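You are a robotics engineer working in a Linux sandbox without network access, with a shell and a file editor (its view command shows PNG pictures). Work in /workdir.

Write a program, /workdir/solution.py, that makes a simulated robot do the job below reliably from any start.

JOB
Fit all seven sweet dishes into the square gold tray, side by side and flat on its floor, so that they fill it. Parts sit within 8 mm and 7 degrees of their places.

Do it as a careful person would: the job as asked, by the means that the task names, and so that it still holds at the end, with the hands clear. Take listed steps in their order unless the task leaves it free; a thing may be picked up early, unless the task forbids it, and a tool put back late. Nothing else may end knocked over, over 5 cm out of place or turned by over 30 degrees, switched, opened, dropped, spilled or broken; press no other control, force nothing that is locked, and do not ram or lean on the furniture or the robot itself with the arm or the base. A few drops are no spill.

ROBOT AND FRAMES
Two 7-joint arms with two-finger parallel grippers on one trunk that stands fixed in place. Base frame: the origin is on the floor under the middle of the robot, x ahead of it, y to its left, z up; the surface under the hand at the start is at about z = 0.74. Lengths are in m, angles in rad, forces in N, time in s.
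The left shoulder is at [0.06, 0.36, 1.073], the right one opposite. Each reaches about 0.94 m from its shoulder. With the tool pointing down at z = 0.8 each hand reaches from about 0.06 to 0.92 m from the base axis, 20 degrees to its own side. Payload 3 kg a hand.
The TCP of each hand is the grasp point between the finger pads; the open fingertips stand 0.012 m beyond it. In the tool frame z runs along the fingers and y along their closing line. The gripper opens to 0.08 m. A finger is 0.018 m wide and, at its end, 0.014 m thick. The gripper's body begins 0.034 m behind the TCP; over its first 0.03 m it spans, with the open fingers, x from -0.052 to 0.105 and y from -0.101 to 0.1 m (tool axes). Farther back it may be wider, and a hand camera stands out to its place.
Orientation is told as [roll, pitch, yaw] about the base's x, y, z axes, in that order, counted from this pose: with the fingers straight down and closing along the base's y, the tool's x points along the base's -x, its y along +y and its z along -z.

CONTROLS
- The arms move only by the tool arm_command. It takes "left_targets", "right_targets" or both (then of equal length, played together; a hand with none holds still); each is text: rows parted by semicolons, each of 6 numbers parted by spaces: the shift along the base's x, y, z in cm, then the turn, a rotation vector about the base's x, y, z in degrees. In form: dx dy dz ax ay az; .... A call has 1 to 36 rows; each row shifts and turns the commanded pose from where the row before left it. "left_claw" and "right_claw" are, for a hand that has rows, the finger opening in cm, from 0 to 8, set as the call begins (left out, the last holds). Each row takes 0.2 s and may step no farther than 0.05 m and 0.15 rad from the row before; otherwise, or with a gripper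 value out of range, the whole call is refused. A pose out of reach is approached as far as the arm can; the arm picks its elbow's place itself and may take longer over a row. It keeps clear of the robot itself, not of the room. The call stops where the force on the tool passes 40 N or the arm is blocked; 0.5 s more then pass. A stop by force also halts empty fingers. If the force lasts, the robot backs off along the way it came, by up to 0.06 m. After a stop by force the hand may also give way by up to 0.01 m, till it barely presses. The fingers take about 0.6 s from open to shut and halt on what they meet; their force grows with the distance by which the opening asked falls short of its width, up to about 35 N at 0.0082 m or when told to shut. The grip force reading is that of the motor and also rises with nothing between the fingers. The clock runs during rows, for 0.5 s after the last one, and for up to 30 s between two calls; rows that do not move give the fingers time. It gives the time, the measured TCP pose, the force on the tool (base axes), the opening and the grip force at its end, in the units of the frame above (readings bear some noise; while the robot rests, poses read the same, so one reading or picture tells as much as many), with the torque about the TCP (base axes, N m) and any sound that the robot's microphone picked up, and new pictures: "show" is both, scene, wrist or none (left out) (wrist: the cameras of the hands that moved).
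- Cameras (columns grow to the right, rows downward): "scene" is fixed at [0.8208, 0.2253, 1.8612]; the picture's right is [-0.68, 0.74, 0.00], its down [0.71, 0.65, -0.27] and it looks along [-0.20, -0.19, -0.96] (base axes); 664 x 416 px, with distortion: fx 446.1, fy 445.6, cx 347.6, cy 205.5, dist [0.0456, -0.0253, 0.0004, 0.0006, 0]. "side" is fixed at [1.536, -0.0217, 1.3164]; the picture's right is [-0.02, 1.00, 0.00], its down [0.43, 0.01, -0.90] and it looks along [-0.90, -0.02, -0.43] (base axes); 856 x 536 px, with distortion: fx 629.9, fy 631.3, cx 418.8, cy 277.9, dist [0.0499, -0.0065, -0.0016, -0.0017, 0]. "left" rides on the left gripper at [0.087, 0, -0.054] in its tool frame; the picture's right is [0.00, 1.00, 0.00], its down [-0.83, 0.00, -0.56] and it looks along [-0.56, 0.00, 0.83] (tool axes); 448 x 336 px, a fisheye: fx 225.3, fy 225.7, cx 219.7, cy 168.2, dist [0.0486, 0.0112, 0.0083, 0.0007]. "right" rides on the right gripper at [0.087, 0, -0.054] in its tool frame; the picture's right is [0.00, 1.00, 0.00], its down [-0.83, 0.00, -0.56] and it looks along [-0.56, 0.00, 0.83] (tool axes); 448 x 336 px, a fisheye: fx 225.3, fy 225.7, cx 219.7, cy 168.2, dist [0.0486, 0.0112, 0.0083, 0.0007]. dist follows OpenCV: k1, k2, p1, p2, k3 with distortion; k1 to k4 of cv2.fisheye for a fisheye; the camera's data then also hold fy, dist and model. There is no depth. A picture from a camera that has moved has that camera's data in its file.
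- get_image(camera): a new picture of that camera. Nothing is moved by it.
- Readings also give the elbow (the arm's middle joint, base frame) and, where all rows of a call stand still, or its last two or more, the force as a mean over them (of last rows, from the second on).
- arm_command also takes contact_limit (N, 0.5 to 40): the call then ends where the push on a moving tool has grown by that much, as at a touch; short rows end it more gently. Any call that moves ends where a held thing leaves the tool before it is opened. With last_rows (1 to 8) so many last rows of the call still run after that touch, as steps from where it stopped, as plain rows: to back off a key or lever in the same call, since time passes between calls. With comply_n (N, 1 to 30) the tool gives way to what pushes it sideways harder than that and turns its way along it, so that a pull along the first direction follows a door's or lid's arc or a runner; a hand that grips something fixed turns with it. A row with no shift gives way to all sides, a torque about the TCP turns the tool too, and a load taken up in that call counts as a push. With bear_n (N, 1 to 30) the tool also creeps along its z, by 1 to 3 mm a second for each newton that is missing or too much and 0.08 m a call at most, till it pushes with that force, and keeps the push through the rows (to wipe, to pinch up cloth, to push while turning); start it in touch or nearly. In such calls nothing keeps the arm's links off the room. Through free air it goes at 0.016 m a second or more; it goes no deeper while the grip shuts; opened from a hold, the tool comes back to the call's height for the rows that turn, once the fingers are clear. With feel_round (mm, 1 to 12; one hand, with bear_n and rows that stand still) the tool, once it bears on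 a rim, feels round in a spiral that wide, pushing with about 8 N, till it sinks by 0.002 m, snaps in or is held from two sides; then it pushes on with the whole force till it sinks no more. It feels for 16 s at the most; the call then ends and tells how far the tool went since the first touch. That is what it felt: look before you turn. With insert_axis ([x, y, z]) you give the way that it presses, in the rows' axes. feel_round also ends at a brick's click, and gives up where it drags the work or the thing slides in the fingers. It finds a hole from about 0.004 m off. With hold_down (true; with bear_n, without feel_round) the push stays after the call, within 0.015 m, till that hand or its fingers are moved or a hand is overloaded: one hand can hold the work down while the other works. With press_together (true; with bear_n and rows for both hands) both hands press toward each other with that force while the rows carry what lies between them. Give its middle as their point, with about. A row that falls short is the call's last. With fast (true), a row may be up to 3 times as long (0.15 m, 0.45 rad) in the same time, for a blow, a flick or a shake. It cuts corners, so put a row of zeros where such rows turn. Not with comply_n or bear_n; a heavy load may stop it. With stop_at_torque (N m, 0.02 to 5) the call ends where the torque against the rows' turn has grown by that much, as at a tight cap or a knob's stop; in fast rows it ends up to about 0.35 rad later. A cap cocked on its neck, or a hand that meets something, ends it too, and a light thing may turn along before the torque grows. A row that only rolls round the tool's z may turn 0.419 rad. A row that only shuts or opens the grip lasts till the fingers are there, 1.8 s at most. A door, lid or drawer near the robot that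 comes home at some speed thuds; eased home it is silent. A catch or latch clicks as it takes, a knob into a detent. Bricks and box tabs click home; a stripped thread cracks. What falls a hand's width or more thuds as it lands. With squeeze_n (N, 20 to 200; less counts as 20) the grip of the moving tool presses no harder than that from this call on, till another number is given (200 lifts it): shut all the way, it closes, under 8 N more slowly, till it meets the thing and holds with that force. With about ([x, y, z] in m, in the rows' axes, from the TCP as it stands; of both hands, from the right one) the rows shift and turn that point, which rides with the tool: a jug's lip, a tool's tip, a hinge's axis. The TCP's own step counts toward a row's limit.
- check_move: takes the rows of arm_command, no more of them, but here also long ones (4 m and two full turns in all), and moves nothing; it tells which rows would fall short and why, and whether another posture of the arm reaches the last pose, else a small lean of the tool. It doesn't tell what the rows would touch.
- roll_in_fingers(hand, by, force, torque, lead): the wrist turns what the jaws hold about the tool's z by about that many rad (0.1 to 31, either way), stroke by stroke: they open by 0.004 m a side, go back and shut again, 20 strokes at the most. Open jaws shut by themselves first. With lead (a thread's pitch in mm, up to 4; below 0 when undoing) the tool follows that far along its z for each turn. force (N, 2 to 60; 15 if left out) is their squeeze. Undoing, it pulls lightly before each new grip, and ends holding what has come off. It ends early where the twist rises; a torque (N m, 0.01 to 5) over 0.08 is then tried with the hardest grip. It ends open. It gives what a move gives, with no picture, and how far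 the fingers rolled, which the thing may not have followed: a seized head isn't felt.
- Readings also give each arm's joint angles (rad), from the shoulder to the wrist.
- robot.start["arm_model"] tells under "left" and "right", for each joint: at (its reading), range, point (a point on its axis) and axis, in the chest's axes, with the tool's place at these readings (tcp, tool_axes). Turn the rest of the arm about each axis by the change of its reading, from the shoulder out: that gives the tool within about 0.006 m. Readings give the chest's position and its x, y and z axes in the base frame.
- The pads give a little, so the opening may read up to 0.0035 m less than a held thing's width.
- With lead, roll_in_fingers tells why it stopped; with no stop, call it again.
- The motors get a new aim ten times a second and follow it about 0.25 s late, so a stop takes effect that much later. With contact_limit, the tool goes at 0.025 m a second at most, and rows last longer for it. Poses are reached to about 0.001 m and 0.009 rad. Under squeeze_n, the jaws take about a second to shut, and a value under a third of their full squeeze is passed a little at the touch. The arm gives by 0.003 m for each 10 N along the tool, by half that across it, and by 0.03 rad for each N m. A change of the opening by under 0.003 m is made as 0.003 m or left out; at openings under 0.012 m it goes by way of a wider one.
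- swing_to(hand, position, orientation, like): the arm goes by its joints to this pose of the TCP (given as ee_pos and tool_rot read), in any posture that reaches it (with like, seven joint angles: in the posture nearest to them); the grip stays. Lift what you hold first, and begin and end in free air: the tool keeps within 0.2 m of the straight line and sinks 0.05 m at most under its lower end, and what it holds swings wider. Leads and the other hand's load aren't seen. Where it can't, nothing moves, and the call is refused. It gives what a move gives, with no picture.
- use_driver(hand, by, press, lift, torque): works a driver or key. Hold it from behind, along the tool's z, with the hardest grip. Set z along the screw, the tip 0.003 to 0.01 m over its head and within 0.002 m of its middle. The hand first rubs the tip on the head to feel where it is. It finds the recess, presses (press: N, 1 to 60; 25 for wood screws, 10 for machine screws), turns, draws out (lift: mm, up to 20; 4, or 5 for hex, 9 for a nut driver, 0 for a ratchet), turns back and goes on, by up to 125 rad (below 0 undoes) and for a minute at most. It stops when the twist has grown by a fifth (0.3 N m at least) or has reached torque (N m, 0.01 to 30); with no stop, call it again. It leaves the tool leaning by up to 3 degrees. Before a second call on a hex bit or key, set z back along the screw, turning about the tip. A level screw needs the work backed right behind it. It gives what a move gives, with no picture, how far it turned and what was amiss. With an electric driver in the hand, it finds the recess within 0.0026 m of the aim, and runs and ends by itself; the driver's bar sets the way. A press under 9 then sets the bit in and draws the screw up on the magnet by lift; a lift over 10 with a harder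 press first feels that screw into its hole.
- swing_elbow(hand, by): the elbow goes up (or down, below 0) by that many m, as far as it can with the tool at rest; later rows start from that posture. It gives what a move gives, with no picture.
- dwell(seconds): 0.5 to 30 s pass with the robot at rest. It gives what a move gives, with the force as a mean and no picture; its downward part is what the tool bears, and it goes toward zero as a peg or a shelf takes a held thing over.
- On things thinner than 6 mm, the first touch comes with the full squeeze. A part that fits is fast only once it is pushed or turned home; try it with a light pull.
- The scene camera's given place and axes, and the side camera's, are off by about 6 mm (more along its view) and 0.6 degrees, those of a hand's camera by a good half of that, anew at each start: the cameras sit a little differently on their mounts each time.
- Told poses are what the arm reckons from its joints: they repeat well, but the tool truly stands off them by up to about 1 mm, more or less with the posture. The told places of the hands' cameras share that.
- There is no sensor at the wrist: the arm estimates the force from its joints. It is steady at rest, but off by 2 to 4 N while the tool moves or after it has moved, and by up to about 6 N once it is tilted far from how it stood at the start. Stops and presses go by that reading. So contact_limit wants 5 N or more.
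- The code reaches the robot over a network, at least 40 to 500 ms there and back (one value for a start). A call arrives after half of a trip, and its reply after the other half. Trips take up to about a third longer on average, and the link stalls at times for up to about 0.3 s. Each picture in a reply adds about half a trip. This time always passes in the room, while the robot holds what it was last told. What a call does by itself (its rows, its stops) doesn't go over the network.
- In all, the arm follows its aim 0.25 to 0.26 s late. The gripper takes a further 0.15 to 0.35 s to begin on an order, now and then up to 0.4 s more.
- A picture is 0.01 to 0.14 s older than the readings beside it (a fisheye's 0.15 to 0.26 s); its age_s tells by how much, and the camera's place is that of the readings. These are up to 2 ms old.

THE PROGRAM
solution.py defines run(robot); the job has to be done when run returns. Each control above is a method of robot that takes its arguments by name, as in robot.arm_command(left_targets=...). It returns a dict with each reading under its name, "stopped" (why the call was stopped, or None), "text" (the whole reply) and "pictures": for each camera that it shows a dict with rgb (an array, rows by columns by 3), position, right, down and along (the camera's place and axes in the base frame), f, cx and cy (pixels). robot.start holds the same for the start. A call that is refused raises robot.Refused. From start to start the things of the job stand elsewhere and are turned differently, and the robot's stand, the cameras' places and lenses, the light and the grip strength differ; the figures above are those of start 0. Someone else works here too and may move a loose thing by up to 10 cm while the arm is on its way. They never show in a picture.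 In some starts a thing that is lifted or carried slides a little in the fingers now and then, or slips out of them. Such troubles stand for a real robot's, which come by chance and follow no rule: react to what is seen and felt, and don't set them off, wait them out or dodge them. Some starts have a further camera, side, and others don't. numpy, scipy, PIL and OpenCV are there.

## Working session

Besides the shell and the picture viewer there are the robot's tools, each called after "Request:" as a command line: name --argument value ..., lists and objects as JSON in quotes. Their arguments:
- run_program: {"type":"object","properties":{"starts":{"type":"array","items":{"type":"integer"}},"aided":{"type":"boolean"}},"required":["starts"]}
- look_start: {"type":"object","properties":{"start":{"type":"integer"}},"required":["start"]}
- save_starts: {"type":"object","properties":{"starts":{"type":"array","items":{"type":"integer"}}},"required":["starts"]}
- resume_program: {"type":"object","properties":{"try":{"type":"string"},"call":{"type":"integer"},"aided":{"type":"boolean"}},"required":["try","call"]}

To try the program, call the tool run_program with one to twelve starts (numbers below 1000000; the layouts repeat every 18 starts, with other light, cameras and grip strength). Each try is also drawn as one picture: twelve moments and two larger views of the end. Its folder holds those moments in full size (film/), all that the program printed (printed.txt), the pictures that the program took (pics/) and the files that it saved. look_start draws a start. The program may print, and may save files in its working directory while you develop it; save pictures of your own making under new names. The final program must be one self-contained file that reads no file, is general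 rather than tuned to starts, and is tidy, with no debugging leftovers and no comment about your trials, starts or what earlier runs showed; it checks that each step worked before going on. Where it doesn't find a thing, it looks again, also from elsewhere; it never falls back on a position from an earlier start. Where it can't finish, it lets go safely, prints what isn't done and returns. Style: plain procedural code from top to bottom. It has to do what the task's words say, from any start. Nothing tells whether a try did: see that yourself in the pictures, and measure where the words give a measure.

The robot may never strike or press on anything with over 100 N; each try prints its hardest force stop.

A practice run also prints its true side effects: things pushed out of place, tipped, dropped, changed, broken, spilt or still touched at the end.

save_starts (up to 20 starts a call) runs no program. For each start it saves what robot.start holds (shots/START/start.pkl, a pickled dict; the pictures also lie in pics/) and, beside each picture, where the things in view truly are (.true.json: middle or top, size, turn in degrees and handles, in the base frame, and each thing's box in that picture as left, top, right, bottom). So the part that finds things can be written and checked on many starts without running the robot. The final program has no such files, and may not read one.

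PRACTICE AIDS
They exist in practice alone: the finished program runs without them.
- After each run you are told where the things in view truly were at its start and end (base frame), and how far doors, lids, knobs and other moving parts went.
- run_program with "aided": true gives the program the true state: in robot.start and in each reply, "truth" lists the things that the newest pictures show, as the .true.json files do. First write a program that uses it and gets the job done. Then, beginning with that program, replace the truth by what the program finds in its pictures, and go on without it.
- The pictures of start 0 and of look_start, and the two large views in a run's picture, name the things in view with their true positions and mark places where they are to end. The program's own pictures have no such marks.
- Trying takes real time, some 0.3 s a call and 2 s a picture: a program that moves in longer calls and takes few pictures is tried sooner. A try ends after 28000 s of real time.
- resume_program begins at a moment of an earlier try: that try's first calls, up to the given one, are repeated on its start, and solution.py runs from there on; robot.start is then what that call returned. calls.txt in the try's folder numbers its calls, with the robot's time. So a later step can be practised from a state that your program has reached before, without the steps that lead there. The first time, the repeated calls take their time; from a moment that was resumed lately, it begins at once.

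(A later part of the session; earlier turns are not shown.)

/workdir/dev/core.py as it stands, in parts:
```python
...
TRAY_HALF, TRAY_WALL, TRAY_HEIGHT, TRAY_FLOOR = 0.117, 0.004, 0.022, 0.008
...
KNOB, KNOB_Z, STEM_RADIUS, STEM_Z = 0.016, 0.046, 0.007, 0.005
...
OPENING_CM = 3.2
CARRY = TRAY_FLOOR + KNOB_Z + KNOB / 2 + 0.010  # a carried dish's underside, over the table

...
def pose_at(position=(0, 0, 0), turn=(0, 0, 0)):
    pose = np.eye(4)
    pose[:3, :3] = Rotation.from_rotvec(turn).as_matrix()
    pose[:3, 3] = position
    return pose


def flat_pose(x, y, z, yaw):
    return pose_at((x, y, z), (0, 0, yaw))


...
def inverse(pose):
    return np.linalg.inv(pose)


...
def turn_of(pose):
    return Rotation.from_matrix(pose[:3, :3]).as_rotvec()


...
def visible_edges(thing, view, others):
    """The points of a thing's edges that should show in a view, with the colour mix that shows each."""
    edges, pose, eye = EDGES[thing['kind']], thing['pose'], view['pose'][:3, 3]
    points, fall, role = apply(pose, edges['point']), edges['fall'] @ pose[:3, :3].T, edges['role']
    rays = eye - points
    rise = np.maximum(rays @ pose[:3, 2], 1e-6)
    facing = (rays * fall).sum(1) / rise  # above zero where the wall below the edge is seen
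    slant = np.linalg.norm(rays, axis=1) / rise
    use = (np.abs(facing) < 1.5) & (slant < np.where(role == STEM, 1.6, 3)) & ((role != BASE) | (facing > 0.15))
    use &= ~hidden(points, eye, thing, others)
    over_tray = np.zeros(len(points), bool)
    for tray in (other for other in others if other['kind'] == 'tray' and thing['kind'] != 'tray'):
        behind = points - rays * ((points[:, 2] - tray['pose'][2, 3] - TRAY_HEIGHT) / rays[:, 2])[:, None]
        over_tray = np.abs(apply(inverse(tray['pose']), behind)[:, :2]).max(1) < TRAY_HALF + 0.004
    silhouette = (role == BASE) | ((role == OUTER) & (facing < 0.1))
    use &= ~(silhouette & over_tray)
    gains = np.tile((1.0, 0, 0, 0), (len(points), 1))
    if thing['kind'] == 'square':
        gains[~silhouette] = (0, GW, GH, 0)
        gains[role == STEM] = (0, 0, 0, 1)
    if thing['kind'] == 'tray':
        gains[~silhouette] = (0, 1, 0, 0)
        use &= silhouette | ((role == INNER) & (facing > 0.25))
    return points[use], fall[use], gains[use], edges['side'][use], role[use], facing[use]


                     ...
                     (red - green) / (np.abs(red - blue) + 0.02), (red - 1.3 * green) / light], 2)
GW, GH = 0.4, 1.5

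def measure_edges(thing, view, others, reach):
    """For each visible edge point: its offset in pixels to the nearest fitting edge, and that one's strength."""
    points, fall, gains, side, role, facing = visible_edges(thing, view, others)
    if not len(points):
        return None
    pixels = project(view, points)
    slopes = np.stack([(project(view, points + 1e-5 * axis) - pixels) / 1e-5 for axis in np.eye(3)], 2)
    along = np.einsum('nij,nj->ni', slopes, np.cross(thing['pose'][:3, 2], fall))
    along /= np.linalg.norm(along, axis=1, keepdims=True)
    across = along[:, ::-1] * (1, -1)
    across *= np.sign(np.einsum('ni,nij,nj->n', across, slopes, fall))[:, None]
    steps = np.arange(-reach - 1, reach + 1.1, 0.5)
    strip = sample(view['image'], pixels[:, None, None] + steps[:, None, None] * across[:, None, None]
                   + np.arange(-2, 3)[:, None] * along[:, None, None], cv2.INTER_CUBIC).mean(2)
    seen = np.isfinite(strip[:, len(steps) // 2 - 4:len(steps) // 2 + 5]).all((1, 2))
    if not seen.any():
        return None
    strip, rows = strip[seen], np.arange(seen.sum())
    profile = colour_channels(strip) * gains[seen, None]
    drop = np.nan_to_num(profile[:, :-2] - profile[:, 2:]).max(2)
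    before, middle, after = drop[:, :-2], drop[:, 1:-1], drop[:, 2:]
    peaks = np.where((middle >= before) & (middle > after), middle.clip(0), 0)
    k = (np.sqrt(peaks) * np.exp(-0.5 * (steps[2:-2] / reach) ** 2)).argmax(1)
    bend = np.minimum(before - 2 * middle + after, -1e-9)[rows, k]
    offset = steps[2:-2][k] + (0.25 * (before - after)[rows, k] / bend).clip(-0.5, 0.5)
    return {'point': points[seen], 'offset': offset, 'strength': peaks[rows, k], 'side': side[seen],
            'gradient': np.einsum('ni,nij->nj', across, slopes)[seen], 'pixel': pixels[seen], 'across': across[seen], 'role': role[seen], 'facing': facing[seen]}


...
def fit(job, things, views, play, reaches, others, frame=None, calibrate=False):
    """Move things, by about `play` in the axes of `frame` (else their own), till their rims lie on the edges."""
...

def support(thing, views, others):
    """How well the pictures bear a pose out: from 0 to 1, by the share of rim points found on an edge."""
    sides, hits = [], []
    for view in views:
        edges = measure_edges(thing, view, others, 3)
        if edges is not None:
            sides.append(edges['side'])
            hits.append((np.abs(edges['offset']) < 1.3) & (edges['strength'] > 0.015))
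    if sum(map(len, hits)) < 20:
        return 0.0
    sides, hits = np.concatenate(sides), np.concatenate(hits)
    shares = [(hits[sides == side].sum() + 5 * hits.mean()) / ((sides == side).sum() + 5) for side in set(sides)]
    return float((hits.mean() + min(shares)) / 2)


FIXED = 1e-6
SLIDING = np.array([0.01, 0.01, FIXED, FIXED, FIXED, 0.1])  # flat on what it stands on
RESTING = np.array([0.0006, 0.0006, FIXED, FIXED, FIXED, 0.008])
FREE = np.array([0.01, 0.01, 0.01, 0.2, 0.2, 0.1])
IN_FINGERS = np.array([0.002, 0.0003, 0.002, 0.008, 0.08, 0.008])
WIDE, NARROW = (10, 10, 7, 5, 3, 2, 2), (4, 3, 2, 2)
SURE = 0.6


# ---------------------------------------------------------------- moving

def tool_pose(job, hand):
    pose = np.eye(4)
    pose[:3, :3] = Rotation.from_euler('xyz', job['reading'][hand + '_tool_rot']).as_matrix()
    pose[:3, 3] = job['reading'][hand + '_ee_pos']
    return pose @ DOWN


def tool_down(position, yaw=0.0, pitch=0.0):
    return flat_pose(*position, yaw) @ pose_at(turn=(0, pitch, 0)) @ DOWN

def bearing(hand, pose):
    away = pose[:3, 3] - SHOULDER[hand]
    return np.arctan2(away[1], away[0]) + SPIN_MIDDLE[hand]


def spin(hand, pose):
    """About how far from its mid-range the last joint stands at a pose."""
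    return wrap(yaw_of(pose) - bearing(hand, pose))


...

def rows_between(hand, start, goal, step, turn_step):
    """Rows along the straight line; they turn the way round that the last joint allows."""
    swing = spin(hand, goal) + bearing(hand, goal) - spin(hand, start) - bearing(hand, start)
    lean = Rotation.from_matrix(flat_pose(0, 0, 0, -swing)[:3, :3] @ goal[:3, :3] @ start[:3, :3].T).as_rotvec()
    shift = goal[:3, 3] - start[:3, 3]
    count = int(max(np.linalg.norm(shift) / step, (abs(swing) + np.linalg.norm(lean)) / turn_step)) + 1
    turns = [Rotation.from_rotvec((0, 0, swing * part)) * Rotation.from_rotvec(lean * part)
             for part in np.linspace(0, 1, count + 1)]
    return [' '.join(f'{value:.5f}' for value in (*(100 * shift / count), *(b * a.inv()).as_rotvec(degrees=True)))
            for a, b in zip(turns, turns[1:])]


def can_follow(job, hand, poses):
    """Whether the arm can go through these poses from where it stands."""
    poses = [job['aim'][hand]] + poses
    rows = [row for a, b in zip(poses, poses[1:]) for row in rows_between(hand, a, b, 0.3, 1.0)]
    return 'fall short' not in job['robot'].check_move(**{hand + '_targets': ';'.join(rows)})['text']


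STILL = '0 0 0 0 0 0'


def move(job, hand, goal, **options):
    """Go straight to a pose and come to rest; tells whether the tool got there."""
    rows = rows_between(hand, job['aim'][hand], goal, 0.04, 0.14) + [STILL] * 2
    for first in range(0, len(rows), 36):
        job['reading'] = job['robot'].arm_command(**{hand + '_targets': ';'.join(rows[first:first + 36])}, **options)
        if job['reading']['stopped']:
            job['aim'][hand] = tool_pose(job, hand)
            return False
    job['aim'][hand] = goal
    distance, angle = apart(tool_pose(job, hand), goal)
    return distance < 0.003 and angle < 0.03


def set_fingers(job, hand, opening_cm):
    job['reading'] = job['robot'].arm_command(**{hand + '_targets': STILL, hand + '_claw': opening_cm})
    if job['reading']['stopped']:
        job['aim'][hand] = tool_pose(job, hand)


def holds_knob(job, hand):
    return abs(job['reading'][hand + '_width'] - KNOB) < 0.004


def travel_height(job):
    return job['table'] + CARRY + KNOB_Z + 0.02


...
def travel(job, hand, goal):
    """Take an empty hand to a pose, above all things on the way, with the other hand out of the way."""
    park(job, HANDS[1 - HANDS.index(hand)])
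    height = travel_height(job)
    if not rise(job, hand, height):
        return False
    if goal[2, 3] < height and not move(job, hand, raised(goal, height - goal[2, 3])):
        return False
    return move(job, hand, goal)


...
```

```bash
cd /workdir && python3 - <<'EOF'
s = open('dev/core.py').read()

# ---- perception details
s = s.replace("gains[~silhouette] = (0, GW, GH, 0)", "gains[~silhouette] = (0, 0.3, 1.5, 0)")
s = s.replace("GW, GH = 0.4, 1.5\n", "\n")
s = s.replace('''"""The points of a thing's edges that should show in a view, with the colour mix that shows each."""''',
              '''"""The points of a thing's edges that should show in a view, with the colour channels that show each."""''')
s = s.replace("return points[use], fall[use], gains[use], edges['side'][use], role[use], facing[use]", "return points[use], fall[use], gains[use], edges['side'][use]")
s = s.replace("points, fall, gains, side, role, facing = visible_edges", "points, fall, gains, side = visible_edges")
s = s.replace(", 'role': role[seen], 'facing': facing[seen]}", "}")
s = s.replace("CARRY = TRAY_FLOOR + KNOB_Z + KNOB / 2 + 0.010  # a carried dish's underside, over the table",
              "CARRY = TRAY_FLOOR + KNOB_Z + KNOB / 2 + 0.018  # a carried dish's underside, over the table")

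old = s[s.index("def support(thing"):s.index("# ---------------------------------------------------------------- moving")]
new = '''def support(thing, views, others):
    """How well the pictures bear a pose out, from 0 to 1, and on how many edge points that rests."""
    sides, hits = [np.zeros(0)], [np.zeros(0, bool)]
    for view in views:
        edges = measure_edges(thing, view, others, 4)
        if edges is not None:
            leeway = 1 + 0.0003 * np.linalg.norm(edges['gradient'], axis=1)
            sides.append(edges['side'])
            hits.append((np.abs(edges['offset']) < leeway) & (edges['strength'] > 0.015))
    sides, hits = np.concatenate(sides), np.concatenate(hits)
    if len(hits) < 20:
        return 0.0, len(hits)
    shares = [(hits[sides == side].sum() + 5 * hits.mean()) / ((sides == side).sum() + 5) for side in set(sides)]
    return float((hits.mean() + min(shares)) / 2), len(hits)


FIXED = 1e-6
SLIDING = np.array([0.01, 0.01, FIXED, FIXED, FIXED, 0.1])  # flat on what it stands on
RESTING = np.array([0.0006, 0.0006, FIXED, FIXED, FIXED, 0.008])
FREE = np.array([0.01, 0.01, 0.01, 0.2, 0.2, 0.1])
IN_FINGERS = np.array([0.002, 0.0003, 0.002, 0.008, 0.08, 0.008])
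WIDE, NARROW = (10, 10, 7, 5, 3, 2, 2), (4, 3, 2, 2)
SURE = 0.6


def best_fit(job, kind, poses, views, play, reaches, others, frame=None):
    """Fit a thing from each of these poses; gives the result that the views bear out best."""
    things = [{'kind': kind, 'pose': pose} for pose in poses]
    for thing in things:
        fit(job, [thing], views, play, reaches, others, frame)
        thing['support'], thing['points'] = support(thing, views, others)
    return max(things, key=lambda thing: thing['support'], default={'support': 0, 'points': 0})


'''
s = s.replace(old, new)

old = s[s.index("def rows_between("):s.index("def holds_knob(")]
new = '''def rows_between(hand, start, goal, step, turn_step):
    """Rows along the straight line, turning the way round that the last joint allows, and the pose they end at.

    The robot takes rows in hundredths, so each row makes up for the rounding of those before it.
    """
    swing = spin(hand, goal) + bearing(hand, goal) - spin(hand, start) - bearing(hand, start)
    lean = turn_of(flat_pose(0, 0, 0, -swing) @ goal @ inverse(start))
    shift = goal[:3, 3] - start[:3, 3]
    count = int(max(np.linalg.norm(shift) / step, (abs(swing) + np.linalg.norm(lean)) / turn_step)) + 1
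    rows, pose = [], start
    for part in np.arange(1, count + 1) / count:
        turn = turn_of(flat_pose(0, 0, 0, swing * part) @ pose_at(turn=lean * part) @ start @ inverse(pose))
        row = np.round([*(100 * (start[:3, 3] + shift * part - pose[:3, 3])), *np.degrees(turn)], 2)
        pose = pose_at(pose[:3, 3] + row[:3] / 100, turn_of(pose_at(turn=np.radians(row[3:])) @ pose))
        rows.append(' '.join(f'{value:.2f}' for value in row))
    return rows, pose


def can_follow(job, hand, poses):
    """Whether the arm can go through these poses from where it stands."""
    poses = [job['aim'][hand]] + poses
    rows = [row for a, b in zip(poses, poses[1:]) for row in rows_between(hand, a, b, 0.3, 1.0)[0]]
    return 'fall short' not in job['robot'].check_move(**{hand + '_targets': ';'.join(rows)})['text']


STILL = '0 0 0 0 0 0'


def play_rows(job, hand, rows, **options):
    """Tells whether the rows ran to their end; if not, the robot goes on from where the tool stands."""
    for first in range(0, len(rows), 36):
        job['reading'] = job['robot'].arm_command(**{hand + '_targets': ';'.join(rows[first:first + 36])}, **options)
        if job['reading']['stopped'] or 'out of reach' in job['reading']['text']:
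            job['aim'][hand] = tool_pose(job, hand)
            return False
    return True


def move(job, hand, goal, step=0.04, **options):
    """Go straight to a pose and come to rest; tells whether the tool got there."""
    rows, aim = rows_between(hand, job['aim'][hand], goal, step, 0.14)
    if not play_rows(job, hand, rows + [STILL] * 2, **options):
        return False
    error = inverse(aim) @ tool_pose(job, hand)
    job['aim'][hand] = aim @ pose_at(error[:3, 3] / 4, turn_of(error) / 4)  # wears off what a stop left over
    return np.linalg.norm(error[:3, 3]) < 0.004 and np.linalg.norm(turn_of(error)) < 0.04


def creep(job, hand, goal, step=0.002):
    """Go slowly to a pose, and stop at a touch."""
    return move(job, hand, goal, step, contact_limit=8)


def set_fingers(job, hand, opening_cm):
    play_rows(job, hand, [STILL], **{hand + '_claw': opening_cm})


'''
s = s.replace(old, new)
s = s.replace('"""Take an empty hand to a pose, above all things on the way, with the other hand out of the way."""',
              '"""Take a hand to a pose, above all things on the way, with the other hand out of the way."""')
s = s.replace("    return job['table'] + CARRY + KNOB_Z + 0.02\n", "    return job['table'] + CARRY + KNOB_Z + 0.012\n")
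open('dev/core.py','w').write(s)
EOF
grep -n "^def \|^# ---" dev/core.py | sed -n 1,200p | tr '\n' ' '
```

```text
14:# ---------------------------------------------------------------- measures (m, rad) 52:# ---------------------------------------------------------------- geometry 54:def pose_at(position=(0, 0, 0), turn=(0, 0, 0)): 61:def flat_pose(x, y, z, yaw): 65:def raised(pose, by): 69:def inverse(pose): 73:def apply(pose, points): 77:def turn_of(pose): 81:def yaw_of(pose): 85:def tilt_of(pose): 89:def wrap(angle, period=2 * np.pi): 93:def apart(a, b): 98:def at_height(points, z): 102:def outward(polygon): 107:def inset(polygon, by): 113:def rounded(polygon): 122:def distance_outside(points, polygon): 134:def footprint(kind, pose): 138:def gap_between(a, b): 146:def edge_model(kind): 173:# ---------------------------------------------------------------- cameras 175:def to_pixels(view, local): 192:def project(view, points): 196:def sample(image, pixels, mode=cv2.INTER_LINEAR): 203:def blank_out_hand(view, tool, width): 222:def aim_view(job, view): 237:def look(job, camera): 250:# ---------------------------------------------------------------- finding outlines 255:def plane_points(plane, half, cell): 260:def goldness(image): 264:def gold_map(views, plane, half): 277:def running_sums(gold, direction, border): 292:def find_outlines(views, kinds, plane, half, count): 328:# ---------------------------------------------------------------- fitting rims to pictures 330:def blocked(points, eye, polygon, low, high): 339:def hidden(points, eye, thing, others): 354:def visible_edges(thing, view, others): 380:def colour_channels(strips): 388:def measure_edges(thing, view, others, reach): 417:def motion_slopes(edges, frame): 423:def fit(job, things, views, play, reaches, others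, frame=None, calibrate=False): 454:def support(thing, views, others): 479:def best_fit(job, kind, poses, views, play, reaches, others, frame=None): 488:# ---------------------------------------------------------------- moving 490:def tool_pose(job, hand): 497:def tool_down(position, yaw=0.0, pitch=0.0): 501:def bearing(hand, pose): 506:def spin(hand, pose): 511:def stretch(hand, pose): 518:def rows_between(hand, start, goal, step, turn_step): 536:def can_follow(job, hand, poses): 546:def play_rows(job, hand, rows, **options): 556:def move(job, hand, goal, step=0.04, **options): 566:def creep(job, hand, goal, step=0.002): 571:def set_fingers(job, hand, opening_cm): 575:def holds_knob(job, hand): 579:def travel_height(job): 583:def rise(job, hand, height): 588:def park(job, hand): 594:def travel(job, hand, goal): 605:# ---------------------------------------------------------------- surveying 607:def everything(job): 611:def table_plane(job, height): 618:def sweep(job): 628:def find_tray(job, views): 635:def calibrate(job): 647:def near_views(thing, views): 651:def overlaps(thing, others): 656:def find_dishes(job, views): 675:def find_obstacles(job, views): 686:def survey(job): 705:def is_on_floor(job, pose): 709:def confirm(job, thing, views, play, reaches, frame=None): 719:def refind(job, dish, views, place): 737:def nearest_hand(place): 741:def views_of(job, place, height, turns): 753:def search(job, dish): 762:# ---------------------------------------------------------------- planning 764:def slot_poses(job, quarter_turns): 773:def grasp_pose(quarter_turns, pitch=0.0, roll=0.0): 778:def pose_cost(job, hand, tool, knobs): 795:def knob_tops(poses): 799:def grasp_options(job, dish, goals, neighbours): 817:def choose_slots(job): 838:def best_place(job, dish): 863:# ----------------------------------------------------------------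 handling a dish 865:def carry_height(job, dish, goal): 873:def at_level(pose, z): 877:def choose_grasp(job, dish, goals): 892:def pick(job, dish, option): 917:def measure_grip(job, hand, dish, grip, view): 925:def update_tray(job, views): 937:def lower_into_tray(job, hand, dish, grip, goal): 957:def is_in_slot(job, dish): 963:def bring(job, dish): 988:# ---------------------------------------------------------------- the job 990:def run(robot): 
```

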